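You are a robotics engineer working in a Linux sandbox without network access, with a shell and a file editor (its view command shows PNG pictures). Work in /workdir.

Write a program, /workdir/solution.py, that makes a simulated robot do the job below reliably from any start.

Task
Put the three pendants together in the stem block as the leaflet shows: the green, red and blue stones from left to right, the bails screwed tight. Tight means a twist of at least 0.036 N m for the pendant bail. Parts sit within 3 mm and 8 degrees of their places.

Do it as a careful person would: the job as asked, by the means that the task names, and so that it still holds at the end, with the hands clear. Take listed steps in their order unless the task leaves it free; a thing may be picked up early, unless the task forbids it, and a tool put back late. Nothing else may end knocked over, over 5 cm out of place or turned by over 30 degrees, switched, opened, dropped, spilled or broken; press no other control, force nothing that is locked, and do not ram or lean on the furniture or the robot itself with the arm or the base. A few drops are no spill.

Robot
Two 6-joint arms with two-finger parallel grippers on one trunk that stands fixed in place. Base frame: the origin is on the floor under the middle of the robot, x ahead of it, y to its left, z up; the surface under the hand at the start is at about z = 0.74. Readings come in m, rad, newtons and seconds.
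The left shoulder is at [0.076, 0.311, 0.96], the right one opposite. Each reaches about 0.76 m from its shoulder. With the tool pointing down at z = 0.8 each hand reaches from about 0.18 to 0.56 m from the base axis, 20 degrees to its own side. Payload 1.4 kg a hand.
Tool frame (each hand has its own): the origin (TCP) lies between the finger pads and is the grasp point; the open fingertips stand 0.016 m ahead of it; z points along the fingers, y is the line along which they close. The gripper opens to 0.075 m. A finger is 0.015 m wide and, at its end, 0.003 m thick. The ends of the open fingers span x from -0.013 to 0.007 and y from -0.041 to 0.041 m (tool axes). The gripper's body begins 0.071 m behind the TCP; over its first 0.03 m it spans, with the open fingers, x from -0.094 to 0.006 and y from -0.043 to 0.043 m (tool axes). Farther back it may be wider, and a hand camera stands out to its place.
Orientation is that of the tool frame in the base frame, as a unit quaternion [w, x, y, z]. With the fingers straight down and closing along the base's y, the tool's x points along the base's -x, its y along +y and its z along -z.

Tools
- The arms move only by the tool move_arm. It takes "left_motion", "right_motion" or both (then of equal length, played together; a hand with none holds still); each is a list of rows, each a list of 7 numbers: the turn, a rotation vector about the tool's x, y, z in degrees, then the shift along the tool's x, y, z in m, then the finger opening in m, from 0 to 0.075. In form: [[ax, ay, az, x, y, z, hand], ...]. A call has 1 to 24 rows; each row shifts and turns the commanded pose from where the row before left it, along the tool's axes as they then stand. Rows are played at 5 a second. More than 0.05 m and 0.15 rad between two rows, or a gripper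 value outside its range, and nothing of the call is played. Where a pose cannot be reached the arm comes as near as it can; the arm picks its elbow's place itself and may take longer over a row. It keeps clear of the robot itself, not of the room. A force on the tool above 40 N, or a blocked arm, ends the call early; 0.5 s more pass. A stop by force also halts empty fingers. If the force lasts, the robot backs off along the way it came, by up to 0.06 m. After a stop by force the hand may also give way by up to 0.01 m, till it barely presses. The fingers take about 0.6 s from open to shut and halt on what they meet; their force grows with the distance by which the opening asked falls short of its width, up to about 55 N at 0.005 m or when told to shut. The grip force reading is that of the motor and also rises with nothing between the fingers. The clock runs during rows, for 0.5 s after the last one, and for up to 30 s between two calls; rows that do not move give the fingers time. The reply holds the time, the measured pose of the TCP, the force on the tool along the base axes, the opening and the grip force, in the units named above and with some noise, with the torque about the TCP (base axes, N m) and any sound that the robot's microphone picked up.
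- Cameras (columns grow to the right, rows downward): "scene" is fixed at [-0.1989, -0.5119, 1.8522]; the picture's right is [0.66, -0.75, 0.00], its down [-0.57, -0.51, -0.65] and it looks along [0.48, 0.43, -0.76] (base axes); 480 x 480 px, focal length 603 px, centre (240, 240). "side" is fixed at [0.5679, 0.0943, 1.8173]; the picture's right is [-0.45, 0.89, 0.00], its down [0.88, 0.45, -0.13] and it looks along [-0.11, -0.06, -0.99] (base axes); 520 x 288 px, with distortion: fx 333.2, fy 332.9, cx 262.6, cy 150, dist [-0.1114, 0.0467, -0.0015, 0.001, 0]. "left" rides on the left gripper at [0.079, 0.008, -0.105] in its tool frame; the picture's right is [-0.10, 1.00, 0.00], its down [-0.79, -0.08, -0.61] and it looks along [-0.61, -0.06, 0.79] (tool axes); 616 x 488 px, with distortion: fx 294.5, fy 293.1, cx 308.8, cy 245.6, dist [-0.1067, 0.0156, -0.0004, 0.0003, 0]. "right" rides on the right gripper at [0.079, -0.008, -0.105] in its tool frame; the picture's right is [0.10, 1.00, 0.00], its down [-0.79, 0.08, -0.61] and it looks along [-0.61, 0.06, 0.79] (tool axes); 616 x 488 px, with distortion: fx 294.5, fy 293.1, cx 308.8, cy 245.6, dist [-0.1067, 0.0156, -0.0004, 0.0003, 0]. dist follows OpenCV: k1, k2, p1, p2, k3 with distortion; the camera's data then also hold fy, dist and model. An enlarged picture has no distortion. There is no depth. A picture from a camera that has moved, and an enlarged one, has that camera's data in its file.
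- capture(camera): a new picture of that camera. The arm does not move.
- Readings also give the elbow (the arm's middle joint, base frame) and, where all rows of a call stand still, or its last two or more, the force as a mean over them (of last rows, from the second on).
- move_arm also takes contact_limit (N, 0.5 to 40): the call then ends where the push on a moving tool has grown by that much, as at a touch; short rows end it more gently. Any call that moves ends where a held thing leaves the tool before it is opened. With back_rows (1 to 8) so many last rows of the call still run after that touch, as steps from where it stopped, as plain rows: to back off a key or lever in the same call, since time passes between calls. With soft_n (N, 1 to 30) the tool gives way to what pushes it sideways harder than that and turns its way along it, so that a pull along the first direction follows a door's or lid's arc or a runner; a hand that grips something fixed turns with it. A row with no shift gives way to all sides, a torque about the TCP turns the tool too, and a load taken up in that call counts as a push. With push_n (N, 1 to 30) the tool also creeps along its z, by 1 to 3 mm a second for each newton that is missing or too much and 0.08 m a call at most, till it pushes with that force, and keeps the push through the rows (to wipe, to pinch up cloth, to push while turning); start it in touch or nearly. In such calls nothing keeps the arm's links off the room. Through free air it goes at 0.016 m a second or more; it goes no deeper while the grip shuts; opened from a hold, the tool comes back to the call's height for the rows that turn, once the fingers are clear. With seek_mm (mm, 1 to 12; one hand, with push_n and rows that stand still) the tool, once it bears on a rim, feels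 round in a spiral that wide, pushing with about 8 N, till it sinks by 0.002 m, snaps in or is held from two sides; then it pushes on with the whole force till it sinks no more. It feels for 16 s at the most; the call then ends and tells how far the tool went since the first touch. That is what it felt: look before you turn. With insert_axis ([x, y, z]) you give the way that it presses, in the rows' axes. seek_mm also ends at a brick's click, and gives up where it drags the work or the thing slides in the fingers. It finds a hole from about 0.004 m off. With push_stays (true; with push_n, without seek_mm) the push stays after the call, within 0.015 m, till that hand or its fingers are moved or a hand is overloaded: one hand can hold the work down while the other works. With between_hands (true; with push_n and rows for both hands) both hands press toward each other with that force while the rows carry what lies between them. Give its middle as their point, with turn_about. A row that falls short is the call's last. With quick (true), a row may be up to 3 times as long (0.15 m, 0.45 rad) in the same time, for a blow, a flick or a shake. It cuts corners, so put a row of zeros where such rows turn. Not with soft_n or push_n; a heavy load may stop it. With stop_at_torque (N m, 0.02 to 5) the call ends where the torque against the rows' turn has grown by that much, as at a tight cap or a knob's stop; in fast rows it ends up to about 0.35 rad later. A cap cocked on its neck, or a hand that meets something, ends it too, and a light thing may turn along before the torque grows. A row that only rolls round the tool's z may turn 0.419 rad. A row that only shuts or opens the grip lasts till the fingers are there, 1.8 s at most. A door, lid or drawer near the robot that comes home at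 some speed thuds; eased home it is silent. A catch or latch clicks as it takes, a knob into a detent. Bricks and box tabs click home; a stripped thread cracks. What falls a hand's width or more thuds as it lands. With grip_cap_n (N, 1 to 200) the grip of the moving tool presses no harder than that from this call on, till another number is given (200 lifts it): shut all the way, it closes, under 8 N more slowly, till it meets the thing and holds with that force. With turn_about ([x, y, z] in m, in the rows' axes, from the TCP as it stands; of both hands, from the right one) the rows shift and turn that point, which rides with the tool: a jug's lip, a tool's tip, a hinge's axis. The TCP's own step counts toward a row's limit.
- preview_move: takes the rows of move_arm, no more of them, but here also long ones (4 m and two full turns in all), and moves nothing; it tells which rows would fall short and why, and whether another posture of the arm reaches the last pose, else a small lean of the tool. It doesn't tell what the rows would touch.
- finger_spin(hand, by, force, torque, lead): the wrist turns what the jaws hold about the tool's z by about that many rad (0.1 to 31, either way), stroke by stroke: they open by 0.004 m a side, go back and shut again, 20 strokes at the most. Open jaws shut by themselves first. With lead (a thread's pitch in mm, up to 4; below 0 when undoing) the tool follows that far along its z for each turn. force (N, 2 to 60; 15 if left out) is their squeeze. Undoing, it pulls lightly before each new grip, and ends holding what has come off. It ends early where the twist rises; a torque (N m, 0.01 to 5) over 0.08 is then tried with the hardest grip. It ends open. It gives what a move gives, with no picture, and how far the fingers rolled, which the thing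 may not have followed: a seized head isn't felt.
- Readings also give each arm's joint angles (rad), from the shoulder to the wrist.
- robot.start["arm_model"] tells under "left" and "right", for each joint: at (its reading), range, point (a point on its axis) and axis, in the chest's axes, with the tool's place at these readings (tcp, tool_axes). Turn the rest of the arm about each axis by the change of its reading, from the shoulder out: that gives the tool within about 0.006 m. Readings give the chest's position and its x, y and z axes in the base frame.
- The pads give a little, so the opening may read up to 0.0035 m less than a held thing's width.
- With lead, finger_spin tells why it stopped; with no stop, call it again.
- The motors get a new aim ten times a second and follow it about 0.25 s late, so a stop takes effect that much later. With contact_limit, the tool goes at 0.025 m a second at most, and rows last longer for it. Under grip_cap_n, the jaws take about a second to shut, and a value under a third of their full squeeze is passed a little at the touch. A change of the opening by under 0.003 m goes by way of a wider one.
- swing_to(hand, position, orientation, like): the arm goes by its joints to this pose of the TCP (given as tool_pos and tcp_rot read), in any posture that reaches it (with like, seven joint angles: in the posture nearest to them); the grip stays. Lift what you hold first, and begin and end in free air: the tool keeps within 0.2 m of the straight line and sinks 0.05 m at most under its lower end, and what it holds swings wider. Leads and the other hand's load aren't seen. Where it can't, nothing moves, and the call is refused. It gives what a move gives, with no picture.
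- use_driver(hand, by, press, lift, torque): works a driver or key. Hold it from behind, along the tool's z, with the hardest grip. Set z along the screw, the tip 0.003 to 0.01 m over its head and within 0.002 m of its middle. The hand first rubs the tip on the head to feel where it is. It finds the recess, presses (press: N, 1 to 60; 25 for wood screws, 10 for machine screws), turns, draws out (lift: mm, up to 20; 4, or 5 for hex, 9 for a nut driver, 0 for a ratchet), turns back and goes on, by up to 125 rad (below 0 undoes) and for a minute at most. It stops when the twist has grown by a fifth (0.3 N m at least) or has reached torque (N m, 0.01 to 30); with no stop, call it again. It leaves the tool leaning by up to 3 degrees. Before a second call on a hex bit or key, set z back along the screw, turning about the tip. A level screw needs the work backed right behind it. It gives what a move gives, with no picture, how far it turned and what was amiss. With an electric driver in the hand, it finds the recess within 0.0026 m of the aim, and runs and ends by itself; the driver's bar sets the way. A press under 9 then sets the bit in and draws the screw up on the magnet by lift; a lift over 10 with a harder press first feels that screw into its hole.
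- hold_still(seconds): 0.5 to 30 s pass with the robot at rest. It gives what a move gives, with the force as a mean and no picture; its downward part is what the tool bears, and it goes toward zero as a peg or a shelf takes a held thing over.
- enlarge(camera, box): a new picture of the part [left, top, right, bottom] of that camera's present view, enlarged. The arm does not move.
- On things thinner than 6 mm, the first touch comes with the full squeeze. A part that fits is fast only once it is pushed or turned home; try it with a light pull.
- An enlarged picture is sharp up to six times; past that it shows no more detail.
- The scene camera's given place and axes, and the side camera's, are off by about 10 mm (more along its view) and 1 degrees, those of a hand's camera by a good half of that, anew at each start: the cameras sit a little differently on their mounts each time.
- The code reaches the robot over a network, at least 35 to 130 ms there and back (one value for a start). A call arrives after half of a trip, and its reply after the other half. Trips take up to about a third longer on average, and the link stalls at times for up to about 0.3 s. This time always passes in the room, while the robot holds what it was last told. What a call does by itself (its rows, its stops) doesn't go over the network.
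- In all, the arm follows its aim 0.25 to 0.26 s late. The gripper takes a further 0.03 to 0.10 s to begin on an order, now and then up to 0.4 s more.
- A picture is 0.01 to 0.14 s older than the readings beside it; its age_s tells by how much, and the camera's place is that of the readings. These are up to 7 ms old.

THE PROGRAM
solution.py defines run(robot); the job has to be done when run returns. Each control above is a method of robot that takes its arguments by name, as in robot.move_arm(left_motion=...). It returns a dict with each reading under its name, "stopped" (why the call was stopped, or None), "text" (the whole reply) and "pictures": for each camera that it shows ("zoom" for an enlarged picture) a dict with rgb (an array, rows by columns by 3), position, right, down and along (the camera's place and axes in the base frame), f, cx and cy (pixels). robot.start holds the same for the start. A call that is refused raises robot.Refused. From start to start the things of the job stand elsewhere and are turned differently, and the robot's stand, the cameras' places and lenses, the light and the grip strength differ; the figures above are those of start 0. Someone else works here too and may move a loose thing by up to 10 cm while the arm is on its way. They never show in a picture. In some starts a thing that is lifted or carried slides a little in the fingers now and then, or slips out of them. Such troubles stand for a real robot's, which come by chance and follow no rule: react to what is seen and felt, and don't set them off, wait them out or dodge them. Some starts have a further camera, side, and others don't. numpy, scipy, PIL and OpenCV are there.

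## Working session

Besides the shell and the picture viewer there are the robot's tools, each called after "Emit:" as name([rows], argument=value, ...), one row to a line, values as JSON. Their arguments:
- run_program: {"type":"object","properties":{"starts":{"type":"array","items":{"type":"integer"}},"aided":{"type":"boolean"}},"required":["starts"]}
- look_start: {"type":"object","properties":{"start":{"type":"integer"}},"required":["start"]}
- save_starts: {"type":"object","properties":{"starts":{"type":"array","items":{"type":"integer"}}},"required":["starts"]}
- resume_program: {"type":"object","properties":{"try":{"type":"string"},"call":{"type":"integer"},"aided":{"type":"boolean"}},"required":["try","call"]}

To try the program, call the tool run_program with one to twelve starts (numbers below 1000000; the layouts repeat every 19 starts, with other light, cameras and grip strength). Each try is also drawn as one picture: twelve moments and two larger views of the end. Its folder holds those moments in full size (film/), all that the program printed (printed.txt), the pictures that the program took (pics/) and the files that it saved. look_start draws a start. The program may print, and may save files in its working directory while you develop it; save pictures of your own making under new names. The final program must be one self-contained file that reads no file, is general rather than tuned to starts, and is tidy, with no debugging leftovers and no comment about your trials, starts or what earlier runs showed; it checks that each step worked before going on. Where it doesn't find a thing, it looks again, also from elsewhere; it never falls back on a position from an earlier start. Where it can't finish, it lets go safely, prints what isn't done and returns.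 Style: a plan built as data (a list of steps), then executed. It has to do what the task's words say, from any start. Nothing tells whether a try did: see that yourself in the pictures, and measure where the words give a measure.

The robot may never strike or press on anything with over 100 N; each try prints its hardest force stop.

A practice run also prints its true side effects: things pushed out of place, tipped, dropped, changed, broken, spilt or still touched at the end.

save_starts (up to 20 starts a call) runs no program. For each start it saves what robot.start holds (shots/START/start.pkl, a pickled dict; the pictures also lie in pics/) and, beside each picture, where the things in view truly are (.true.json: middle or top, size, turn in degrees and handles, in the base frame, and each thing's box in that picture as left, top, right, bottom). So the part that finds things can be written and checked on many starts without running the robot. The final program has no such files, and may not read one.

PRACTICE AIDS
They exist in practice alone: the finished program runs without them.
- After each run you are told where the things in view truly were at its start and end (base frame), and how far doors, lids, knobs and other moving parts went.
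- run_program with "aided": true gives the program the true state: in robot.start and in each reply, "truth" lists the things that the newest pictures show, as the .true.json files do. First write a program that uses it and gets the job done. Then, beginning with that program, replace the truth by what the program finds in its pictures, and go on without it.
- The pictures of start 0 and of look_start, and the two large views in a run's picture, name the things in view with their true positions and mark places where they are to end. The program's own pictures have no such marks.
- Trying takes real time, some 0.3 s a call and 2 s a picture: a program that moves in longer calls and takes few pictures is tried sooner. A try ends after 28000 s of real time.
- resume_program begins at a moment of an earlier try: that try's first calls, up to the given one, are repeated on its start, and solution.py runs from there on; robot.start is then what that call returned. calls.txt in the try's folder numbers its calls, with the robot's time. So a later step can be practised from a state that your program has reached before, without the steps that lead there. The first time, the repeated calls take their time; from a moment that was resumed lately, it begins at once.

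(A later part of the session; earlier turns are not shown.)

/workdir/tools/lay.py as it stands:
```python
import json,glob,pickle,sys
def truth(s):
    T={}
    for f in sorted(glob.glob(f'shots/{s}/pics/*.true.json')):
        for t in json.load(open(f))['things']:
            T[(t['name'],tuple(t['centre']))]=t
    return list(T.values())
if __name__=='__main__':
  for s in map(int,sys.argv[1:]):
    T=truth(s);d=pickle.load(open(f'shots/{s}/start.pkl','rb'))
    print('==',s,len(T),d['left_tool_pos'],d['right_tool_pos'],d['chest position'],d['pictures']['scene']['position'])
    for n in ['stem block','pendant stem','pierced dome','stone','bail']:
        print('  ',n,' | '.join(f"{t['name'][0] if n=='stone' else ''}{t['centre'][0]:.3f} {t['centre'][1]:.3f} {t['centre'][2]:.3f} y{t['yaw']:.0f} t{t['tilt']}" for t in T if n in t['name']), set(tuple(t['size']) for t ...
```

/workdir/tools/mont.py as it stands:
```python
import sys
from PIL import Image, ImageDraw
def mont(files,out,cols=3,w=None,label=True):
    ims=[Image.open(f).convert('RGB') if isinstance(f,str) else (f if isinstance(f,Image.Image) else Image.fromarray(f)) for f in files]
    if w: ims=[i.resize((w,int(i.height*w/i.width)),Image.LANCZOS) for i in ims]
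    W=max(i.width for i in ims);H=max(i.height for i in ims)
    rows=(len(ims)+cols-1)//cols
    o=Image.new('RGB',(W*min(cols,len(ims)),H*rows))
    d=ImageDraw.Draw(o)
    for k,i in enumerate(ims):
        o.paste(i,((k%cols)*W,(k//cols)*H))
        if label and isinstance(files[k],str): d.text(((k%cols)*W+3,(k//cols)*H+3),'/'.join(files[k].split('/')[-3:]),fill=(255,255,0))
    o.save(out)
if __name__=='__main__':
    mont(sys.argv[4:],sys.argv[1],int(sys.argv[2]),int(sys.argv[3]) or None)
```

```bash
cd /workdir; d=$(ls -d runs/* | tail -1); cat $d/printed.txt; ls $d/pics | wc -l;  ls $d/pics | head -30
```

```text
r t=2.2 real 2.1 cmd [ 0.3  -0.35  0.96] err [ 0.6 -0.2  2.3] [-0.57 -0.23  0.23] None [1.4, 0.0, 1.1] 0.075
t: 2.2
left_tool_pos: [0.2621, 0.4677, 0.9616]
left_tcp_rot: [-0.005, -0.002, 1.0, 0.004]
left_force: [-0.9, -0.6, 0.3]
left_torque: [-0.03, -0.01, -0.01]
left_gripper_width: 0.075
left_grip_force: 0.0
left_joint angles: [-0.592, 0.105, 0.0, 1.791, 1.251, 1.585, -0.588]
left_elbow: [0.1, 0.327, 1.2228]
right_tool_pos: [0.3006, -0.3502, 0.9623]
right_tcp_rot: [0.004, 0.002, 1.0, 0.001]
right_force: [1.4, 0.0, 1.1]
right_torque: [-0.08, 0.04, -0.03]
right_gripper_width: 0.075
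right_grip_force: 0.0
right_joint angles: [-0.176, 0.061, 0.0, 1.831, 1.243, 1.569, -0.173]
right_elbow: [0.0963, -0.306, 1.2239]
right joints allow a turn about the tool's z of: [2.269, -1.92]
chest position: [0.0, -0.0001, 0.96]
chest axes: [[1.0, 0.0, 0.0], [0.0, 1.0, 0.0], [0.0, 0.0, 1.0]]
{'stopped': None, 't': 2.2, 'left_tool_pos': [0.2621, 0.4677, 0.9616], 'left_tcp_rot': [-0.005, -0.002, 1.0, 0.004], 'left_force': [-0.9, -0.6, 0.3], 'left_torque': [-0.03, -0.01, -0.01], 'left_gripper_width': 0.075, 'left_grip_force': 0.0, 'left_joint angles': [-0.592, 0.105, 0.0, 1.791, 1.251, 1.585, -0.588], 'left_elbow': [0.1, 0.327, 1.2228], 'right_tool_pos': [0.3006, -0.3502, 0.9623], 'right_tcp_rot': [0.004, 0.002, 1.0, 0.001], 'right_force': [1.4, 0.0, 1.1], 'right_torque': [-0.08, 0.04, -0.03], 'right_gripper_width': 0.075, 'right_grip_force': 0.0, 'right_joint angles': [-0.176, 0.061, 0.0, 1.831, 1.243, 1.569, -0.173], 'right_elbow': [0.0963, -0.306, 1.2239], "right joints allow a turn about the tool's z of": [2.269, -1.92], 'chest position': [0.0, -0.0001, 0.96], 'chest axes': [[1.0, 0.0, 0.0], [0.0, 1.0, 0.0], [0.0, 0.0, 1.0]]}
<class 'dict'> []
l t=4.6 real 2.4 cmd [0.42 0.27 0.88] err [-1.8  2.6  1.6] [ 0.   -0.11  0.  ] None [-6.5, 1.2, -0.9] 0.075
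1.1944019794464111 taken ['stopped', 'text', 'taken', 'pictures']
1.441039800643921 t: 6.2
left_tool_pos: [0.4188, 0.2721, 0.8816]
left_tcp_rot: [0.002, 0.001, 1.0, 0.0]
left_force: [-4.6, 0.4, -0.1]
left_mean force: [-3.11, 0.59, -0.27]
left_torque: [0.0, -0.03, -0.02]
left_gripper_width: 0.075
left_grip_force: 0.1
left_joint angles: [0.07, 0.553, 0.0, 1.51, 1.077, 1.571, 0.068]
left_elbow: [0.2181, 0.289, 1.185]
right_tool_pos: [0.3006, -0.3512, 0.9622]
right_tcp_rot: [0.003, 0.003, 1.0, 0.001]
right_force: [0.6, 1.0, 1.0]
right_mean force: [0.66, 0.83, 1.11]
right_torque: [-0.07, 0.01, -0.01]
right_gripper_width: 0.075
right_grip_force: 0.1
right_joint angles: [-0.18, 0.061, 0.0, 1.831, 1.243, 1.569, -0.173]
right_elbow: [0.0963, -0.306, 1.2239]
chest position: [0.0, -0.0001, 0.96]
chest axes: [[1.0, 0.0, 0.0], [0.0, 1.0, 0.0], [0.0, 0.0, 1.0]] ['stopped', 'text', 't', 'left_tool_pos', 'left_tcp_rot', 'left_force', 'left_mean force', 'left_torque', 'left_gripper_width', 'left_grip_force', 'left_joint angles', 'left_elbow', 'right_tool_pos', 'right_tcp_rot', 'right_force', 'right_mean force', 'right_torque', 'right_gripper_width', 'right_grip_force', 'right_joint angles', 'right_elbow', 'chest position', 'chest axes', 'pictures']
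l t=7.0 real 1.4 cmd [0.421 0.27  0.88 ] err [-1.   1.8  1.3] [ 0.   -0.23 -0.11] None [-4.2, 0.1, -0.5] 0.075
l t=7.8 real 0.8 cmd [0.422 0.27  0.88 ] err [-0.6  1.7  1. ] [ 0.   -0.23 -0.11] None [-3.7, 0.2, -0.7] 0.075
l t=8.5 real 0.8 cmd [0.423 0.27  0.88 ] err [-0.9  1.7  1.1] [ 0.   -0.34 -0.11] None [-4.0, 2.1, -0.7] 0.075
l t=9.3 real 0.8 cmd [0.424 0.27  0.88 ] err [-1.1  1.   1. ] [ 0.   -0.34 -0.11] None [-5.1, 0.8, -1.7] 0.075
l t=10.1 real 0.8 cmd [0.425 0.27  0.88 ] err [-1.2  1.1  0.6] [ 0.   -0.34 -0.11] None [-4.5, 1.0, 0.4] 0.075
l t=10.9 real 0.8 cmd [0.424 0.27  0.88 ] err [-0.6  1.3  0.8] [ 0.   -0.23 -0.11] None [-3.6, 0.9, 0.0] 0.075
l t=11.7 real 0.7 cmd [0.423 0.27  0.88 ] err [0.6 1.2 0.8] [ 0.   -0.23 -0.11] None [-1.3, 1.2, -0.3] 0.075
l t=12.4 real 1.3 cmd [0.422 0.27  0.88 ] err [1.8 1.  0.8] [ 0.   -0.34  0.  ] None [1.5, 0.5, 0.3] 0.075
l t=13.2 real 0.8 cmd [0.421 0.27  0.88 ] err [ 1.1  1.1 -0.2] [0. 0. 0.] None [2.1, -0.9, 0.3] 0.075
l t=14.0 real 0.7 cmd [0.42 0.27 0.88] err [ 2.   1.1 -0.2] [0. 0. 0.] None [2.4, -0.3, 0.6] 0.075
l t=14.7 real 0.8 cmd [0.419 0.27  0.88 ] err [ 0.8  1.  -2.1] [0.11 0.46 0.  ] None [3.4, 0.0, 0.9] 0.075
l t=15.5 real 0.7 cmd [0.418 0.27  0.88 ] err [-0.2  1.1 -3.6] [0.11 0.69 0.  ] None [3.6, 0.2, -0.2] 0.075
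l t=16.3 real 0.9 cmd [0.418 0.271 0.88 ] err [-0.2  0.7 -3.4] [0.11 0.8  0.  ] None [2.1, -0.5, -0.2] 0.075
l t=17.1 real 0.8 cmd [0.418 0.272 0.88 ] err [-0.2  0.  -3.3] [0.11 0.8  0.11] None [2.5, 0.9, -0.5] 0.075
l t=17.8 real 1.5 cmd [0.418 0.273 0.88 ] err [-0.1 -0.3 -3.2] [0.11 0.8  0.11] None [3.1, 0.2, -0.4] 0.075
l t=18.6 real 0.8 cmd [0.418 0.274 0.88 ] err [-0.1 -1.  -3.2] [0.11 0.8  0.23] None [4.1, -0.4, 0.6] 0.075
l t=19.4 real 0.8 cmd [0.418 0.275 0.88 ] err [ 0.2 -1.4 -3.5] [0.11 0.69 0.23] None [3.1, -1.1, 0.3] 0.075
l t=20.2 real 0.8 cmd [0.418 0.276 0.88 ] err [ 0.1 -1.9 -3.5] [0.11 0.8  0.23] None [4.2, -0.8, -0.2] 0.075
l t=20.9 real 0.8 cmd [0.418 0.275 0.88 ] err [ 0.  -1.1 -3.5] [0.11 0.8  0.23] None [2.1, 0.7, 0.6] 0.075
l t=21.7 real 0.7 cmd [0.418 0.274 0.88 ] err [ 0.  -0.4 -3.5] [0.11 0.8  0.11] None [4.0, 0.1, 0.0] 0.075
l t=22.5 real 0.7 cmd [0.418 0.273 0.88 ] err [-0.2  0.3 -3.6] [0.11 0.8  0.11] None [3.8, 0.0, 0.1] 0.075
l t=23.3 real 1.3 cmd [0.418 0.272 0.88 ] err [-0.4  0.4 -3.7] [0.11 0.8  0.  ] None [4.1, 0.2, 0.1] 0.075
l t=24.1 real 0.7 cmd [0.418 0.271 0.88 ] err [-0.5  1.1 -3.7] [0.11 0.8  0.  ] None [4.7, -0.7, 0.4] 0.075
l t=24.8 real 0.7 cmd [0.418 0.27  0.88 ] err [-0.6  1.6 -3.5] [0.11 0.8  0.  ] None [3.8, 0.9, 0.7] 0.075
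l t=25.6 real 0.7 cmd [0.418 0.269 0.88 ] err [-0.8  2.5 -3.5] [0.11 0.8  0.  ] None [1.2, 0.7, 0.4] 0.075
l t=26.4 real 0.9 cmd [0.418 0.268 0.88 ] err [-0.9  1.8 -3.6] [0.11 0.8  0.  ] None [1.5, 0.2, -0.5] 0.075
l t=27.1 real 0.7 cmd [0.418 0.268 0.881] err [-1.1  1.8 -4.5] [0.11 0.8  0.  ] None [0.4, 0.6, -0.6] 0.075
l t=27.9 real 0.8 cmd [0.418 0.268 0.882] err [-1.1  0.9 -5.1] [0.11 0.8  0.  ] None [3.2, 0.4, -0.7] 0.075
l t=28.7 real 1.5 cmd [0.418 0.268 0.883] err [-1.2  0.8 -6.2] [0.11 0.92 0.  ] None [1.2, 1.4, -1.0] 0.075
l t=29.5 real 0.8 cmd [0.418 0.268 0.884] err [-1.5  0.8 -7. ] [0.11 0.92 0.  ] None [0.2, 0.4, -2.0] 0.075
l t=30.4 real 1.1 cmd [0.418 0.268 0.885] err [-2.3  1.7 -7.6] [0.11 1.15 0.11] None [-3.2, 0.4, -1.6] 0.075
l t=31.2 real 0.8 cmd [0.418 0.268 0.886] err [-3.2  0.9 -7.5] [0.11 1.26 0.  ] None [1.0, 0.4, -1.7] 0.075
l t=32.0 real 0.8 cmd [0.418 0.268 0.887] err [-3.   0.8 -8. ] [0.11 1.26 0.  ] None [-0.1, 0.7, -1.7] 0.075
l t=32.8 real 0.8 cmd [0.418 0.268 0.888] err [-3.1  0.8 -7. ] [0.11 1.15 0.  ] None [0.5, 0.4, -1.4] 0.075
l t=33.5 real 0.8 cmd [0.418 0.268 0.887] err [-2.9  0.8 -6.1] [0.11 1.15 0.  ] None [-0.7, 0.3, -1.5] 0.075
l t=34.3 real 1.3 cmd [0.418 0.268 0.886] err [-2.7  0.8 -5.1] [0.11 1.15 0.  ] None [-2.0, 0.4, -1.1] 0.075
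l t=35.3 real 1.0 cmd [0.418 0.268 0.885] err [-2.2  0.9 -4.2] [0.11 0.92 0.  ] None [1.7, -0.6, 0.3] 0.075
l t=36.1 real 0.8 cmd [0.418 0.268 0.884] err [-2.3  1.1 -3.3] [0.11 0.92 0.  ] None [1.8, 0.2, -0.9] 0.075
l t=36.9 real 0.8 cmd [0.418 0.268 0.883] err [-1.7  1.1 -2.4] [0.11 0.8  0.  ] None [3.4, 0.2, -0.3] 0.075
l t=37.6 real 0.7 cmd [0.418 0.268 0.882] err [-0.6  0.9 -1.5] [0.11 0.46 0.  ] None [2.9, -0.4, 0.7] 0.075
l t=38.4 real 0.7 cmd [0.418 0.268 0.881] err [-0.6  0.6 -0.5] [0.11 0.46 0.  ] None [2.7, 0.5, 0.1] 0.075
l t=39.2 real 0.7 cmd [0.418 0.268 0.88 ] err [0.2 0.4 0.2] [0.11 0.34 0.  ] None [4.6, 0.4, 1.0] 0.075
l t=40.0 real 1.3 cmd [0.418 0.268 0.879] err [-0.1  0.7 -0.1] [0.11 0.34 0.  ] None [4.9, -0.4, 0.1] 0.075
l t=40.7 real 0.8 cmd [0.418 0.268 0.878] err [0.4 0.4 0.6] [0.   0.23 0.  ] None [2.8, 0.2, 0.0] 0.075
l t=42.3 real 1.6 cmd [0.53 0.27 0.83] err [-4.9 -2.2  1.9] [-0.43  0.55 -0.19] None [-5.5, 0.3, 0.4] 0.075
1.3913261890411377 1.89 times; it has an f, cx and cy of its own ['stopped', 'text', '1.89 times; it has an f, cx and cy of its own', 'pictures'] {'position': array([0.4159, 0.2768, 0.9045]), 'right': array([0.0953, 0.9951, 0.024 ]), 'down': array([ 0.5394, -0.0719,  0.839 ]), 'along': array([ 0.8367, -0.0671, -0.5436]), 'f': 556.7, 'cx': 309.8, 'cy': 246.9, 'age_s': 0.018, 'rgb': (488, 616, 3)}
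l t=43.5 real 1.3 cmd [0.595 0.27  0.83 ] err [-3.8 -3.4  2.7] [-0.33  0.57 -0.09] None [-7.4, 0.2, -0.3] 0.075
(488, 616, 3)
l t=46.3 real 2.6 cmd [0.49 0.01 0.83] err [ 0.5 -0.9  4.8] [-0.72 -0.56 -0.16] None [-7.4, 4.1, 1.2] 0.075
(488, 616, 3)
16
000_left.json
000_left.png
000_right.json
000_right.png
000_scene.json
000_scene.png
000_side.json
000_side.png
003_left.json
003_left.png
057_zoom.json
057_zoom.png
059_zoom.json
059_zoom.png
062_zoom.json
062_zoom.png
```

```bash
cd /workdir; d=$(ls -d runs/* | tail -1); python tools/mont.py tmp/m.png 2 0 $d/pics/003_left.png $d/pics/*zoom.png; cat $d/pics/057_zoom.json
```

```text
{"position": [0.4159, 0.2768, 0.9045], "right": [0.0953, 0.9951, 0.024], "down": [0.5394, -0.0719, 0.839], "along": [0.8367, -0.0671, -0.5436], "f": 556.7, "cx": 309.8, "cy": 246.9, "age_s": 0.018}
```

View /workdir/tmp/m.png

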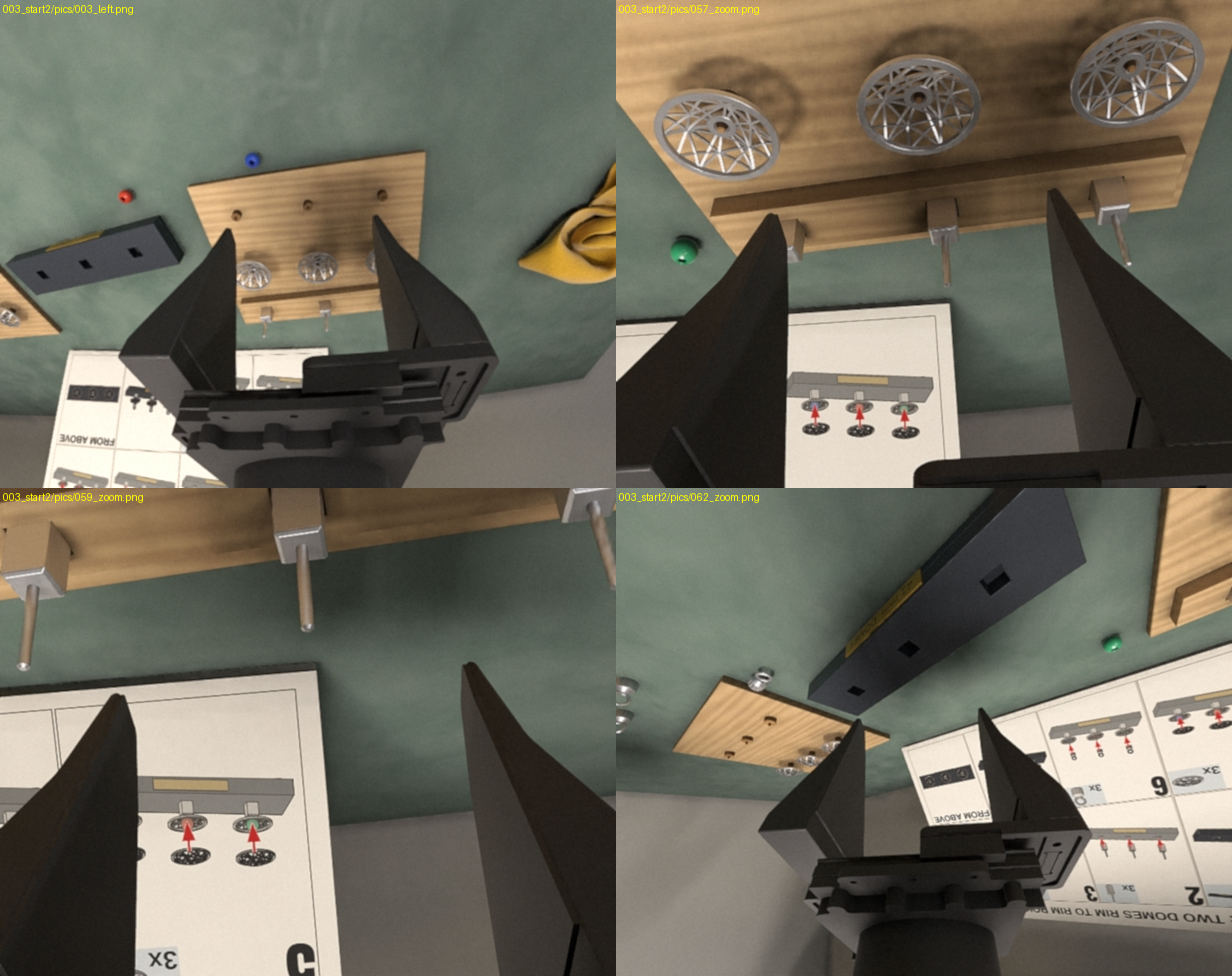

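```bash
cd /workdir; cat > tmp/k.py <<'E'
import pickle,numpy as np
from scipy.spatial.transform import Rotation as Rot
np.set_printoptions(precision=5,suppress=True,linewidth=200)
rv=lambda v:Rot.from_rotvec(v).as_matrix()
for h in('left','right'):
    out=[];cams=[]
    for s in range(19):
        d=pickle.load(open(f'shots/{s}/start.pkl','rb'));m=d['arm_model'][h]
        P=np.array(m['point']+[m['tcp']]);A=np.array(m['axis']+m['tool_axes']);q=np.array(m['at'])
        T=np.array(m['tool_axes']).T
        c=d['pictures'][h]
        cams.append(np.r_[T.T@(np.array(c['position'])-d[h+'_tool_pos']),T.T@c['right'],T.T@c['along'],c['f'],c['cx'],c['cy'],c['rgb'].shape[:2]])
        q0=np.array([0,0,0,np.pi/2,np.pi/2,np.pi/2,0])
        for j in range(7):
            R=rv(A[j]*(q0[j]-q[j]))
            P[j+1:]=(P[j+1:]-P[j])@R.T+P[j];A[j+1:]=A[j+1:]@R.T
        out.append(np.r_[P,A])
    out=np.array(out);print(h);print(np.c_[out.mean(0),out.std(0)])
    print(np.array(cams)[:6].round(4));print(np.mean(cams,0),np.std(cams,0))
print([ (list(pickle.load(open(f'shots/{s}/start.pkl','rb'))['pictures'])[-1],pickle.load(open(f'shots/{s}/start.pkl','rb'))['pictures']['scene']['f']) for s in range(19)])
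E
python tmp/k.py
```

```text
left
[[ 0.06     0.3     -0.0409   0.       0.       0.     ]
 [ 0.07999  0.29997 -0.       0.00002  0.00003  0.     ]
 [ 0.07999  0.29997 -0.       0.00002  0.00003  0.     ]
 [ 0.08     0.29998  0.264    0.00004  0.00002  0.00003]
 [ 0.325    0.29999  0.324    0.00003  0.00004  0.00003]
 [ 0.36449  0.30001  0.25     0.00003  0.00003  0.00003]
 [ 0.32499  0.3      0.2147   0.00003  0.00003  0.00003]
 [ 0.28098  0.30001  0.0837   0.00003  0.00003  0.00003]
 [ 0.       0.      -1.       0.       0.       0.     ]
 [-0.       1.00001  0.       0.00006  0.00002  0.     ]
 [ 0.       0.       0.       0.       0.       0.     ]
 [-0.       1.00001 -0.       0.00006  0.00002  0.     ]
 [-0.       1.00001 -0.       0.00006  0.00002  0.     ]
 [ 1.00001  0.00001 -0.00003  0.00003  0.00006  0.00009]
 [ 0.00002  0.       0.99999  0.00009  0.00004  0.00002]
 [-1.00001  0.       0.00001  0.00001  0.00007  0.0001 ]
 [-0.       0.99999  0.       0.00008  0.00003  0.00006]
 [-0.00002 -0.      -0.99999  0.00009  0.00004  0.00002]]
[[  0.0792   0.0078  -0.1044  -0.098    0.9952   0.0005  -0.6084  -0.0604   0.7913 294.5    308.8    245.6    488.     616.    ]
 [  0.0788   0.0079  -0.1046  -0.0993   0.995   -0.0009  -0.6095  -0.0601   0.7904 294.5    308.8    245.6    488.     616.    ]
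 [  0.0792   0.0082  -0.1049  -0.0976   0.9952   0.0001  -0.6085  -0.0597   0.7913 294.5    308.8    245.6    488.     616.    ]
 [  0.0793   0.0081  -0.1047  -0.0989   0.9951   0.0009  -0.6084  -0.0612   0.7913 294.5    308.8    245.6    488.     616.    ]
 [  0.0796   0.0072  -0.1048  -0.0974   0.9952   0.0013  -0.6098  -0.0608   0.7904 294.5    308.8    245.6    488.     616.    ]
 [  0.0794   0.0077  -0.1043  -0.0956   0.9954  -0.0003  -0.609   -0.0583   0.791  294.5    308.8    245.6    488.     616.    ]]
[  0.0792    0.00776  -0.10473  -0.09772   0.9952    0.00009  -0.60903  -0.05989   0.79087 294.5     308.8     245.6     488.      616.     ] [0.00029 0.0003  0.00019 0.00099 0.00011 0.00077 0.00064 0.00074 0.00049 0.      0.      0.      0.      0.     ]
right
[[ 0.06    -0.3     -0.0409   0.       0.       0.     ]
 [ 0.07999 -0.29997 -0.       0.00003  0.00003  0.     ]
 [ 0.07999 -0.29997 -0.       0.00003  0.00003  0.     ]
 [ 0.08    -0.29997  0.264    0.00004  0.00003  0.00003]
 [ 0.32501 -0.29998  0.32399  0.00003  0.00003  0.00003]
 [ 0.3645  -0.30001  0.25001  0.00004  0.00003  0.00003]
 [ 0.32499 -0.3      0.2147   0.00003  0.00004  0.00004]
 [ 0.281   -0.3      0.08371  0.00003  0.00004  0.00004]
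 [ 0.       0.       1.       0.       0.       0.     ]
 [ 0.       1.       0.       0.00007  0.00003  0.     ]
 [ 0.       0.       0.       0.       0.       0.     ]
 [ 0.       1.       0.       0.00007  0.00003  0.     ]
 [ 0.       1.       0.       0.00007  0.00003  0.     ]
 [-1.      -0.       0.       0.00003  0.00006  0.00007]
 [ 0.       0.00002 -1.       0.00007  0.00005  0.00003]
 [-1.00001 -0.00001 -0.00001  0.00001  0.00009  0.00007]
 [-0.00001  0.99999  0.00002  0.00009  0.00003  0.00005]
 [ 0.       0.00002 -1.       0.00007  0.00005  0.00003]]
[[  0.0791  -0.0068  -0.1037   0.0969   0.9953   0.0002  -0.6087   0.0591   0.7913 294.5    308.8    245.6    488.     616.    ]
 [  0.0797  -0.0065  -0.1037   0.0959   0.9954  -0.0006  -0.6096   0.0592   0.7905 294.5    308.8    245.6    488.     616.    ]
 [  0.0802  -0.0072  -0.1041   0.0978   0.9952  -0.0003  -0.6086   0.06     0.7912 294.5    308.8    245.6    488.     616.    ]
 [  0.0799  -0.0082  -0.1039   0.0957   0.9954   0.0006  -0.6088   0.058    0.7912 294.5    308.8    245.6    488.     616.    ]
 [  0.0781  -0.0079  -0.1037   0.0975   0.9953   0.0017  -0.6095   0.0584   0.7907 294.5    308.8    245.6    488.     616.    ]
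 [  0.0803  -0.0076  -0.1037   0.0993   0.9949  -0.0004  -0.6088   0.0611   0.791  294.5    308.8    245.6    488.     616.    ]]
[  0.07922  -0.00751  -0.10374   0.09722   0.99526   0.00006  -0.60912   0.05945   0.79087 294.5     308.8     245.6     488.      616.     ] [0.00079 0.00071 0.00058 0.00095 0.00012 0.00084 0.00056 0.00077 0.00043 0.      0.      0.      0.      0.     ]
[('side', 603.0), ('side', 466.0), ('side', 531.2), ('side', 617.4), ('side', 659.4), ('side', 659.4), ('side', 446.0), ('side', 549.4), ('side', 517.8), ('side', 481.9), ('side', 566.6), ('side', 632.4), ('side', 659.4), ('side', 499.9), ('side', 526.3), ('side', 659.4), ('side', 526.5), ('side', 440.0), ('side', 541.1)]
```

Emit:
save_starts(starts=[19,21,40,1001,52345,700003])

```text
shots/19: start.pkl, pics/000_scene.true.json, pics/000_right.true.json, pics/000_left.true.json, pics/000_side.true.json
shots/21: start.pkl, pics/000_scene.true.json, pics/000_right.true.json, pics/000_left.true.json, pics/000_side.true.json
shots/40: start.pkl, pics/000_scene.true.json, pics/000_right.true.json, pics/000_left.true.json, pics/000_side.true.json
shots/1001: start.pkl, pics/000_scene.true.json, pics/000_right.true.json, pics/000_left.true.json, pics/000_side.true.json
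shots/52345: start.pkl, pics/000_scene.true.json, pics/000_right.true.json, pics/000_left.true.json, pics/000_side.true.json
shots/700003: start.pkl, pics/000_scene.true.json, pics/000_right.true.json, pics/000_left.true.json, pics/000_side.true.json
```

```bash
cd /workdir; python tools/lay.py 19 21 40 1001 52345 700003 | grep -v -e dome -e "pendant stem"; python tools/mont.py tmp/m.png 5 380 $(for i in 0 1 2 3 4 5 6 7 8 9 10 11 12 13 14 15 16 17 18 19; do echo shots/$i/pics/000_right.png; done)
```

```text
== 19 16 [0.2582, 0.469, 0.9621] [0.2664, -0.456, 0.9618] [-0.0002, 0.0003, 0.96] [0.249  0.5639 1.6394]
   stem block 0.436 0.025 0.750 y36 t0 {(0.22, 0.055, 0.02)}
   stone g0.450 0.300 0.755 y54 t2 | r0.436 0.220 0.755 y158 t0 | b0.577 0.213 0.755 y0 t0 {(0.013, 0.013, 0.013)}
   bail 0.473 -0.242 0.761 y63 t0 | 0.409 -0.268 0.746 y90 t89 | 0.472 -0.389 0.752 y55 t0 {(0.012, 0.012, 0.024)}
== 21 16 [0.2627, 0.4663, 1.0187] [0.3027, -0.1397, 0.963] [0.0001, 0.0001, 0.9602] [0.223  0.5326 1.6447]
   stem block 0.493 0.011 0.750 y-84 t0 {(0.22, 0.055, 0.02)}
   stone g0.619 0.135 0.746 y34 t0 | r0.429 0.094 0.746 y46 t0 | b0.416 0.228 0.746 y-115 t0 {(0.013, 0.013, 0.013)}
   bail 0.444 -0.119 0.746 y0 t89 | 0.373 -0.208 0.752 y165 t0 | 0.377 -0.280 0.752 y37 t0 {(0.012, 0.012, 0.024)}
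== 40 16 [0.2615, 0.4651, 0.961] [0.3038, -0.1387, 0.962] [0.0001, 0.0, 0.9601] [0.1526 0.4666 1.646 ]
   stem block 0.493 0.011 0.750 y-84 t0 {(0.22, 0.055, 0.02)}
   stone g0.619 0.135 0.746 y34 t0 | r0.429 0.094 0.746 y46 t0 | b0.416 0.228 0.746 y-115 t0 {(0.013, 0.013, 0.013)}
   bail 0.444 -0.119 0.746 y0 t89 | 0.373 -0.208 0.752 y165 t0 | 0.377 -0.280 0.752 y37 t0 {(0.012, 0.012, 0.024)}
== 1001 16 [0.2218, 0.5075, 1.0172] [0.2954, -0.4122, 0.9609] [-0.0001, -0.0, 0.9599] [0.1703 0.6199 1.6301]
   stem block 0.352 0.121 0.750 y-47 t0 {(0.22, 0.055, 0.02)}
   stone g0.414 0.316 0.746 y-35 t0 | r0.607 0.038 0.746 y-177 t0 | b0.638 0.409 0.755 y27 t0 {(0.013, 0.013, 0.013)}
   bail 0.502 0.012 0.752 y118 t0 | 0.453 -0.021 0.752 y-4 t0 | 0.523 -0.218 0.761 y69 t0 {(0.012, 0.012, 0.024)}
== 52345 16 [0.2582, 0.4709, 0.9628] [0.2667, -0.4559, 0.9616] [0.0002, 0.0001, 0.9599] [-0.1861 -0.4947  1.3895]
   stem block 0.436 0.025 0.750 y36 t0 {(0.22, 0.055, 0.02)}
   stone r0.436 0.220 0.755 y158 t0 | b0.577 0.213 0.755 y0 t0 {(0.013, 0.013, 0.013)}
   bail 0.473 -0.242 0.761 y63 t0 | 0.409 -0.268 0.746 y90 t89 | 0.472 -0.389 0.752 y55 t0 {(0.012, 0.012, 0.024)}
== 700003 16 [0.2372, 0.4954, 0.961] [0.286, -0.4327, 0.9612] [-0.0001, -0.0001, 0.9601] [0.6777 1.1373 1.5285]
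   stem block 0.539 0.128 0.750 y37 t0 {(0.22, 0.055, 0.02)}
   stone g0.380 0.134 0.746 y-34 t0 | b0.482 0.491 0.746 y-14 t0 | s0.530 0.370 0.752 y-90 t0 {(0.22, 0.2, 0.025), (0.013, 0.013, 0.013)}
   bail 0.498 -0.054 0.761 y-83 t0 | 0.416 -0.208 0.746 y-10 t89 | 0.471 -0.289 0.752 y143 t0 {(0.012, 0.012, 0.024)}
```

View /workdir/tmp/m.png

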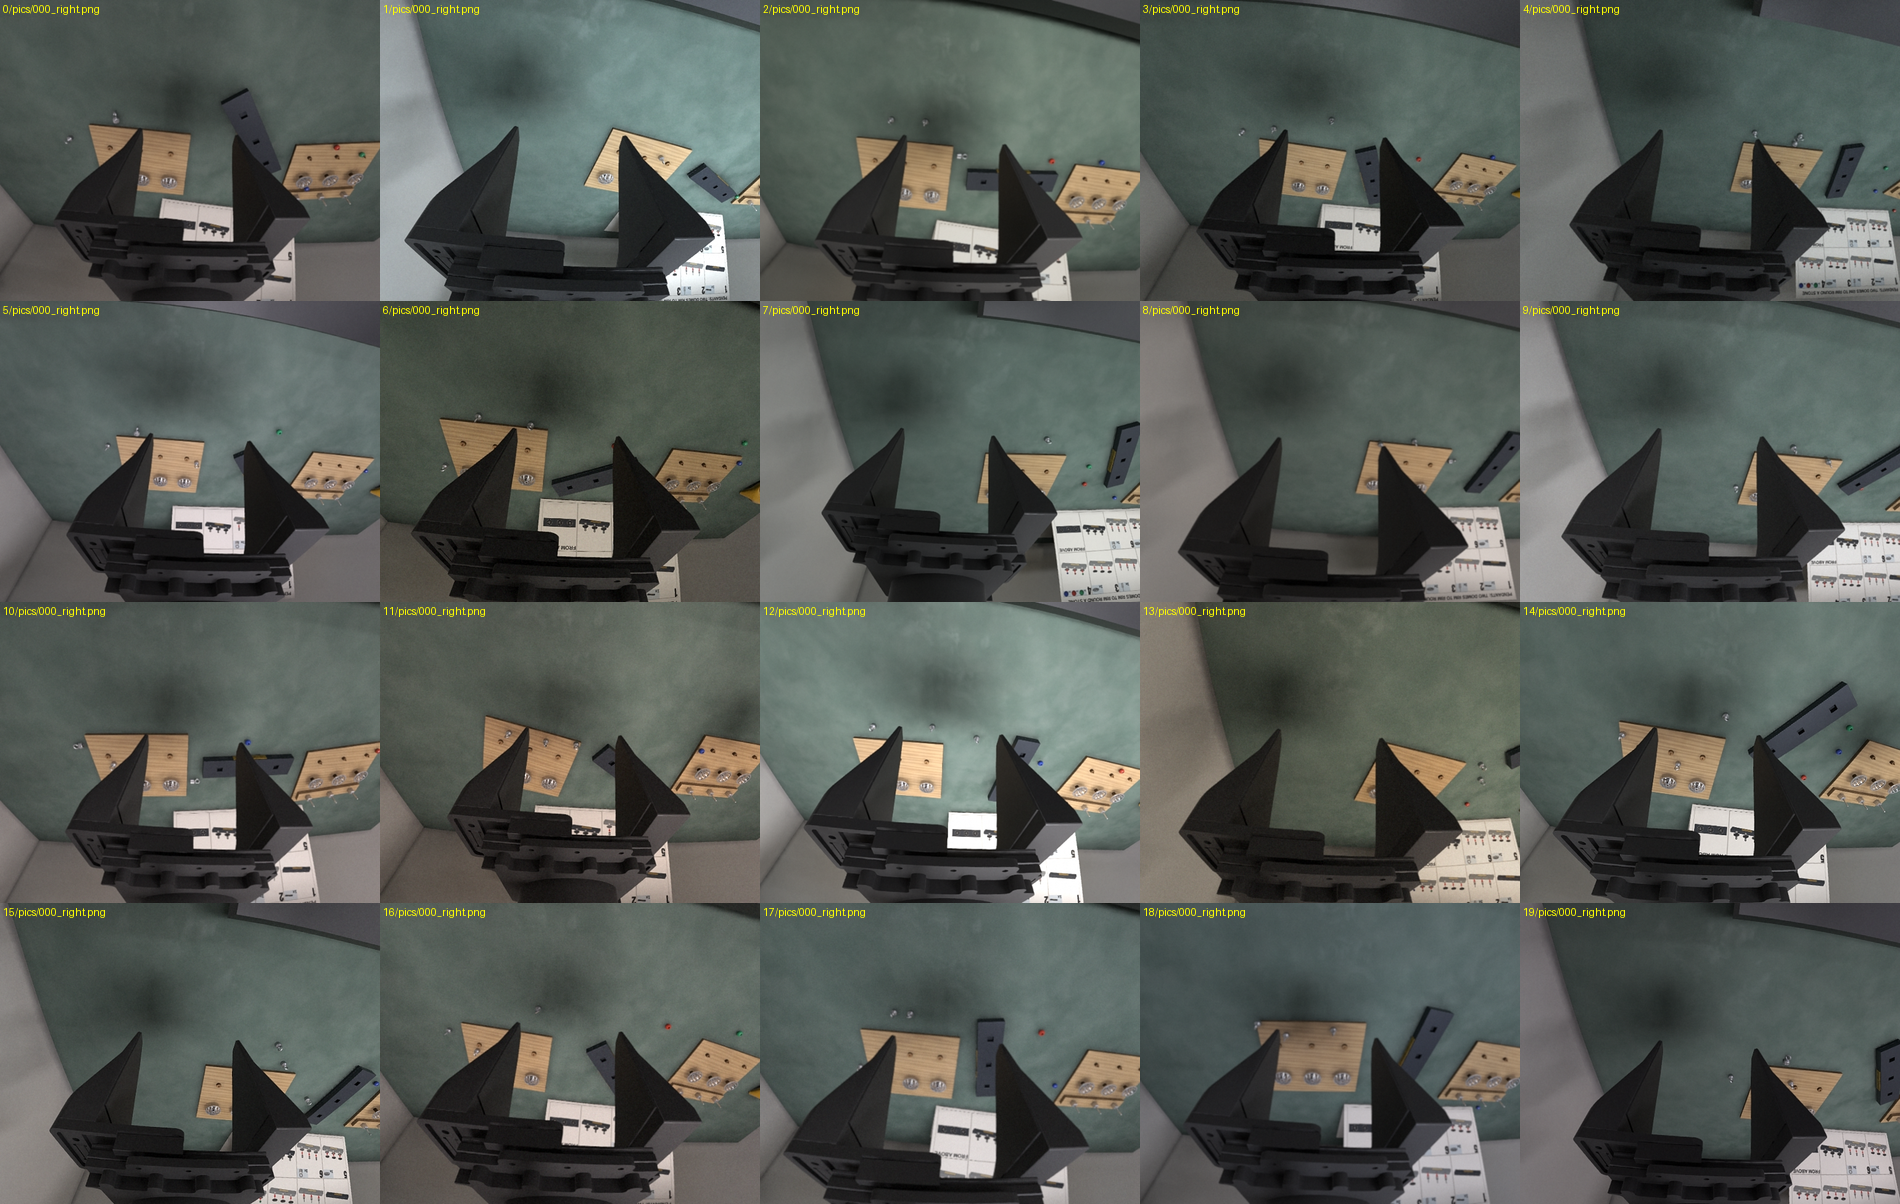

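```bash
cd /workdir; cat > src/base0.py <<'E'
import time, pickle
import numpy as np, cv2
from scipy.spatial.transform import Rotation as Rot
np.set_printoptions(precision=4,suppress=True,linewidth=200)
def rv(v): return cv2.Rodrigues(np.asarray(v,float))[0]
def lg(R): return Rot.from_matrix(R).as_rotvec()
def qm(q): return Rot.from_quat([q[1],q[2],q[3],q[0]]).as_matrix()
def mq(R):
    q=Rot.from_matrix(R).as_quat();return [float(q[i]) for i in (3,0,1,2)]
DOWN=np.diag([-1.,1,-1])
def Rx(a): return rv([a,0,0])
def Ry(a): return rv([0,a,0])
def Rz(a): return rv([0,0,a])
def ori(yaw,tilt=0,side=0):
    return Rz(np.radians(yaw))@Ry(-np.radians(tilt))@Rx(np.radians(side))@DOWN
SG={'left':1,'right':-1}
LINK=np.array([[.02,0,0],[0,0,.264],[.245,0,.06],[0,0,-.074],[0,0,0],[-.044,0,-.1663]])
AX=np.eye(3)[[2,1,1,1,0,2]]
def joints(h,q):
    s=SG[h];return np.array([-s*q[0],q[1],q[3]-np.pi/2,q[4]-np.pi/2,s*(q[5]-np.pi/2),s*q[6]])
def fk(h,a,full=False):
    p=np.array([.06,.3*SG[h],.96]);R=np.eye(3);P=[];A=[];Rs=[]
    for j in range(6):
        P.append(p);A.append(R@AX[j]);R=R@rv(AX[j]*a[j]);p=p+R@LINK[j];Rs.append(R)
    return (p,R@DOWN,np.array(P),np.array(A),Rs) if full else (p,R@DOWN)
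def ik(h,p,R):
    K=p-R@[.044,0,.1663]-[.06,.3*SG[h],.96]
    psi=np.arctan2(K[1],K[0])
    phi,a5,a6=Rot.from_matrix(Rz(-psi)@R@DOWN).as_euler('YXZ')
    W=Rz(-psi)@K-Ry(phi)@LINK[3]-LINK[0]
    d=np.hypot(W[0],W[2]);l1=.264;l2=np.hypot(.245,.06)
    if d>l1+l2-1e-3: return None
    a2=np.arctan2(W[0],W[2])-np.arccos((l1*l1+d*d-l2*l2)/(2*l1*d))
    a3=np.arccos((d*d-l1*l1-l2*l2)/(2*l1*l2))-np.arctan2(.245,.06)
    return np.array([psi,a2,a3,phi-a2-a3,a5,a6])
LOG=[];TXT=[]
def log(*a): TXT.append(' '.join(str(x) for x in a))
class Arm:
    def __init__(s,robot,name):
        s.r=robot;s.n=name;s.last=robot.start
        s.p=np.array(robot.start[name+'_tool_pos']);s.R=qm(robot.start[name+'_tcp_rot']);s.w=0.075
    def read(s):
        return np.array(s.last[s.n+'_tool_pos']),qm(s.last[s.n+'_tcp_rot'])
    def note(s,k,t):
        pm,Rm=s.read();a=ik(s.n,s.p,s.R);am=joints(s.n,s.last[s.n+'_joint angles'])
        LOG.append(dict(k=k,h=s.n,p=s.p.copy(),R=s.R.copy(),w=s.w,r=s.last))
        log(s.n[0],k,f"t={s.last['t']:.1f} real {time.time()-t:.1f}",'cmd',s.p,'err',((pm-s.p)*1e3).round(1),None if a is None else ((am-a)*1e3).round(0),s.last['stopped'],s.last[s.n+'_force'],s.last[s.n+'_gripper_width'],s.last[s.n+'_grip_force'])
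    def swing(s,p,R):
        t=time.time();s.last=s.r.swing_to(hand=s.n,position=[float(x) for x in p],orientation=mq(R));s.p=np.array(p,float);s.R=R;s.note('swing',t)
    def go(s,p=None,R=None,w=None,step=0.04,still=0,n=None,**kw):
        p=s.p if p is None else np.array(p,float);R=s.R if R is None else R;w=s.w if w is None else w
        if ik(s.n,p,R) is None: log('unreachable',p);return None
        a=lg(s.R.T@R)
        n=n or int(max(1,np.ceil(np.linalg.norm(p-s.p)/step),np.ceil(np.linalg.norm(a)/0.14)))
        rows=[];Rk=s.R
        for k in range(n):
            rows.append([*np.degrees(a/n),*(Rk.T@(p-s.p)/n),w]);Rk=Rk@rv(a/n)
        rows+=[[0]*6+[w]]*still
        t=time.time()
        for k in range(0,len(rows),24):
            s.last=s.r.move_arm(**{s.n+'_motion':[[float(x) for x in r] for r in rows[k:k+24]]},**kw)
        s.p,s.R,s.w=p,R,w
        s.note('go',t)
        return s.last
    def pic(s,zoom=None,at=None,uv=(309,246),tag=''):
        if zoom is None: c=s.r.capture(camera=s.n)['pictures'][s.n]
        else:
            if at is not None:
                p,R=s.read();g=SG[s.n]
                C=np.array([[-.0975*g,.9952,0],[-.787,-.077*g,-.612],[-.609,-.0597*g,.7909]])
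                x=C@(R.T@(np.array(at)-p)-[.0792,.0078*g,-.1047]);x=x[:2]/x[2];r2=x@x
                uv=x*(1-.1067*r2+.0156*r2*r2)*294+[309,246]
            c=s.r.enlarge(camera=s.n,box=[int(uv[0]-308/zoom),int(uv[1]-244/zoom),int(uv[0]+308/zoom),int(uv[1]+244/zoom)])['pictures']['zoom']
        LOG.append(dict(k='pic',h=s.n,c=c,r=s.last,tag=tag,p=s.p.copy(),R=s.R.copy()));return c
def run(robot):
    try: main(robot)
    finally:
        pickle.dump((robot.start,LOG),open('log.pkl','wb'));open('log.txt','w').write('\n'.join(TXT)+'\n')
E
cat src/base0.py - > solution.py <<'E'
def main(robot):
    L=Arm(robot,'left');R=Arm(robot,'right')
    rng=np.random.default_rng(1)
    L.swing([0.25,0.47,0.96],DOWN);R.swing([0.25,-0.42,0.96],DOWN)
    for A,g in((L,1),(R,-1)):
        A.go([0.28,0.25*g,0.9],ori(0,-10))
        for w in(0.075,0.05,0.025,0.0):
            A.go(w=w,still=2);A.pic(tag='fing');A.pic(2,tag='fing2')
        A.pic(6,uv=(309,215),tag='fing6')
        A.go(w=0.075)
        k=0
        while k<28:
            p=np.array([rng.uniform(.36,.56),g*rng.uniform(-0.02,.33),rng.uniform(.85,.95)])
            az=np.degrees(np.arctan2(p[1]-.3*g,p[0]-.06))
            Rr=ori(az+rng.uniform(-60,60),rng.uniform(-10,35),rng.uniform(-15,15))
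            a=ik(A.n,p,Rr)
            if a is None or a[3]>-0.1 or a[2]<-1.0: continue
            if (p+Rr@[-.1,0,-.1])[0]>.6: continue
            A.go(p,Rr,still=2);A.pic(tag='cal');k+=1
        A.go([0.25,0.45*g,0.96],DOWN)
E
```

```text
(no output)
```

Emit:
run_program(starts=[2,8,9])

```text
start 2: the program ran to its end; ended at 162 s after 146 calls; force stops 0; side effects: none; picture: runs/005_start2/film.png
truly, at the start (base frame, m): stem block middle [0.493, 0.011, 0.75], turned -84.0 degrees; pendant stem middle [0.595, 0.34, 0.774], turned -90.0 degrees; pierced dome middle [0.53, 0.34, 0.765], turned -90.0 degrees; green stone bead middle [0.619, 0.135, 0.746], turned 34.0 degrees; pierced dome middle [0.563, -0.178, 0.767], turned -88.0 degrees; pendant stem middle [0.595, 0.27, 0.774], turned -90.0 degrees; pierced dome middle [0.53, 0.27, 0.765], turned -90.0 degrees; red stone bead middle [0.429, 0.094, 0.746], turned 46.0 degrees; pierced dome middle [0.565, -0.248, 0.767], turned -88.0 degrees; pendant stem middle [0.595, 0.2, 0.774], turned -90.0 degrees; pierced dome middle [0.53, 0.2, 0.765], turned -90.0 degrees; blue stone bead middle [0.416, 0.228, 0.746], turned -115.0 degrees; pierced dome middle [0.567, -0.318, 0.767], turned -88.0 degrees; pendant bail middle [0.444, -0.119, 0.746], turned 0.0 degrees; pendant bail middle [0.373, -0.208, 0.752], turned 165.0 degrees; pendant bail middle [0.377, -0.28, 0.752], turned 37.0 degrees
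truly, at the end (base frame, m): stem block middle [0.493, 0.011, 0.75], turned -84.0 degrees; pendant stem middle [0.595, 0.34, 0.774], turned -90.0 degrees; pierced dome middle [0.53, 0.34, 0.765], turned -90.0 degrees; green stone bead middle [0.619, 0.135, 0.746], turned 34.0 degrees; pierced dome middle [0.563, -0.178, 0.767], turned -88.0 degrees; pendant stem middle [0.595, 0.27, 0.774], turned -90.0 degrees; pierced dome middle [0.53, 0.27, 0.765], turned -90.0 degrees; red stone bead middle [0.429, 0.094, 0.746], turned 46.0 degrees; pierced dome middle [0.565, -0.248, 0.767], turned -88.0 degrees; pendant stem middle [0.595, 0.2, 0.774], turned -90.0 degrees; pierced dome middle [0.53, 0.2, 0.765], turned -90.0 degrees; blue stone bead middle [0.416, 0.228, 0.746], turned -115.0 degrees; pierced dome middle [0.567, -0.318, 0.767], turned -88.0 degrees; pendant bail middle [0.444, -0.119, 0.746], turned 0.0 degrees; pendant bail middle [0.373, -0.208, 0.752], turned 165.0 degrees; pendant bail middle [0.377, -0.28, 0.752], turned 37.0 degrees

start 8: the program ran to its end; ended at 163 s after 146 calls; force stops 0; side effects: none; picture: runs/005_start8/film.png
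truly, at the start (base frame, m): stem block middle [0.468, 0.01, 0.75], turned 179.0 degrees; pendant stem middle [0.595, 0.34, 0.774], turned -90.0 degrees; pierced dome middle [0.53, 0.34, 0.765], turned -90.0 degrees; green stone bead middle [0.689, 0.347, 0.746], turned -47.0 degrees; pierced dome middle [0.57, -0.18, 0.767], turned -90.0 degrees; pendant stem middle [0.595, 0.27, 0.774], turned -90.0 degrees; pierced dome middle [0.53, 0.27, 0.765], turned -90.0 degrees; red stone bead middle [0.435, 0.237, 0.755], turned 37.0 degrees; pierced dome middle [0.57, -0.25, 0.767], turned -90.0 degrees; pendant stem middle [0.595, 0.2, 0.774], turned -90.0 degrees; pierced dome middle [0.53, 0.2, 0.765], turned -90.0 degrees; blue stone bead middle [0.457, 0.397, 0.746], turned -119.0 degrees; pierced dome middle [0.57, -0.32, 0.767], turned -90.0 degrees; pendant bail middle [0.468, -0.119, 0.746], turned 14.0 degrees; pendant bail middle [0.418, -0.251, 0.752], turned -144.0 degrees; pendant bail middle [0.432, -0.334, 0.761], turned -146.0 degrees
truly, at the end (base frame, m): stem block middle [0.468, 0.01, 0.75], turned 179.0 degrees; pendant stem middle [0.595, 0.34, 0.774], turned -90.0 degrees; pierced dome middle [0.53, 0.34, 0.765], turned -90.0 degrees; green stone bead middle [0.689, 0.347, 0.746], turned -47.0 degrees; pierced dome middle [0.57, -0.18, 0.767], turned -90.0 degrees; pendant stem middle [0.595, 0.27, 0.774], turned -90.0 degrees; pierced dome middle [0.53, 0.27, 0.765], turned -90.0 degrees; red stone bead middle [0.435, 0.237, 0.755], turned 37.0 degrees; pierced dome middle [0.57, -0.25, 0.767], turned -90.0 degrees; pendant stem middle [0.595, 0.2, 0.774], turned -90.0 degrees; pierced dome middle [0.53, 0.2, 0.765], turned -90.0 degrees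; blue stone bead middle [0.457, 0.397, 0.746], turned -119.0 degrees; pierced dome middle [0.57, -0.32, 0.767], turned -90.0 degrees; pendant bail middle [0.468, -0.119, 0.746], turned 14.0 degrees; pendant bail middle [0.418, -0.251, 0.752], turned -144.0 degrees; pendant bail middle [0.432, -0.334, 0.761], turned -146.0 degrees

start 9: the program ran to its end; ended at 160 s after 146 calls; force stops 0; side effects: none; picture: runs/005_start9/film.png
truly, at the start (base frame, m): stem block middle [0.437, -0.021, 0.75], turned 148.0 degrees; pendant stem middle [0.595, 0.34, 0.774], turned -90.0 degrees; pierced dome middle [0.53, 0.34, 0.765], turned -90.0 degrees; green stone bead middle [0.655, 0.3, 0.746], turned -126.0 degrees; pierced dome middle [0.57, -0.18, 0.767], turned -90.0 degrees; pendant stem middle [0.595, 0.27, 0.774], turned -90.0 degrees; pierced dome middle [0.53, 0.27, 0.765], turned -90.0 degrees; red stone bead middle [0.523, -0.022, 0.746], turned 55.0 degrees; pierced dome middle [0.57, -0.25, 0.767], turned -90.0 degrees; pendant stem middle [0.595, 0.2, 0.774], turned -90.0 degrees; pierced dome middle [0.53, 0.2, 0.765], turned -90.0 degrees; blue stone bead middle [0.413, 0.183, 0.746], turned 171.0 degrees; pierced dome middle [0.57, -0.32, 0.767], turned -90.0 degrees; pendant bail middle [0.432, -0.183, 0.761], turned 46.0 degrees; pendant bail middle [0.408, -0.277, 0.752], turned -169.0 degrees; pendant bail middle [0.555, -0.379, 0.752], turned 152.0 degrees
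truly, at the end (base frame, m): stem block middle [0.437, -0.021, 0.75], turned 148.0 degrees; pendant stem middle [0.595, 0.34, 0.774], turned -90.0 degrees; pierced dome middle [0.53, 0.34, 0.765], turned -90.0 degrees; green stone bead middle [0.655, 0.3, 0.746], turned -126.0 degrees; pierced dome middle [0.57, -0.18, 0.767], turned -90.0 degrees; pendant stem middle [0.595, 0.27, 0.774], turned -90.0 degrees; pierced dome middle [0.53, 0.27, 0.765], turned -90.0 degrees; red stone bead middle [0.523, -0.022, 0.746], turned 55.0 degrees; pierced dome middle [0.57, -0.25, 0.767], turned -90.0 degrees; pendant stem middle [0.595, 0.2, 0.774], turned -90.0 degrees; pierced dome middle [0.53, 0.2, 0.765], turned -90.0 degrees; blue stone bead middle [0.413, 0.183, 0.746], turned 171.0 degrees; pierced dome middle [0.57, -0.32, 0.767], turned -90.0 degrees; pendant bail middle [0.432, -0.183, 0.761], turned 46.0 degrees; pendant bail middle [0.408, -0.277, 0.752], turned -169.0 degrees; pendant bail middle [0.555, -0.379, 0.752], turned 152.0 degrees
```

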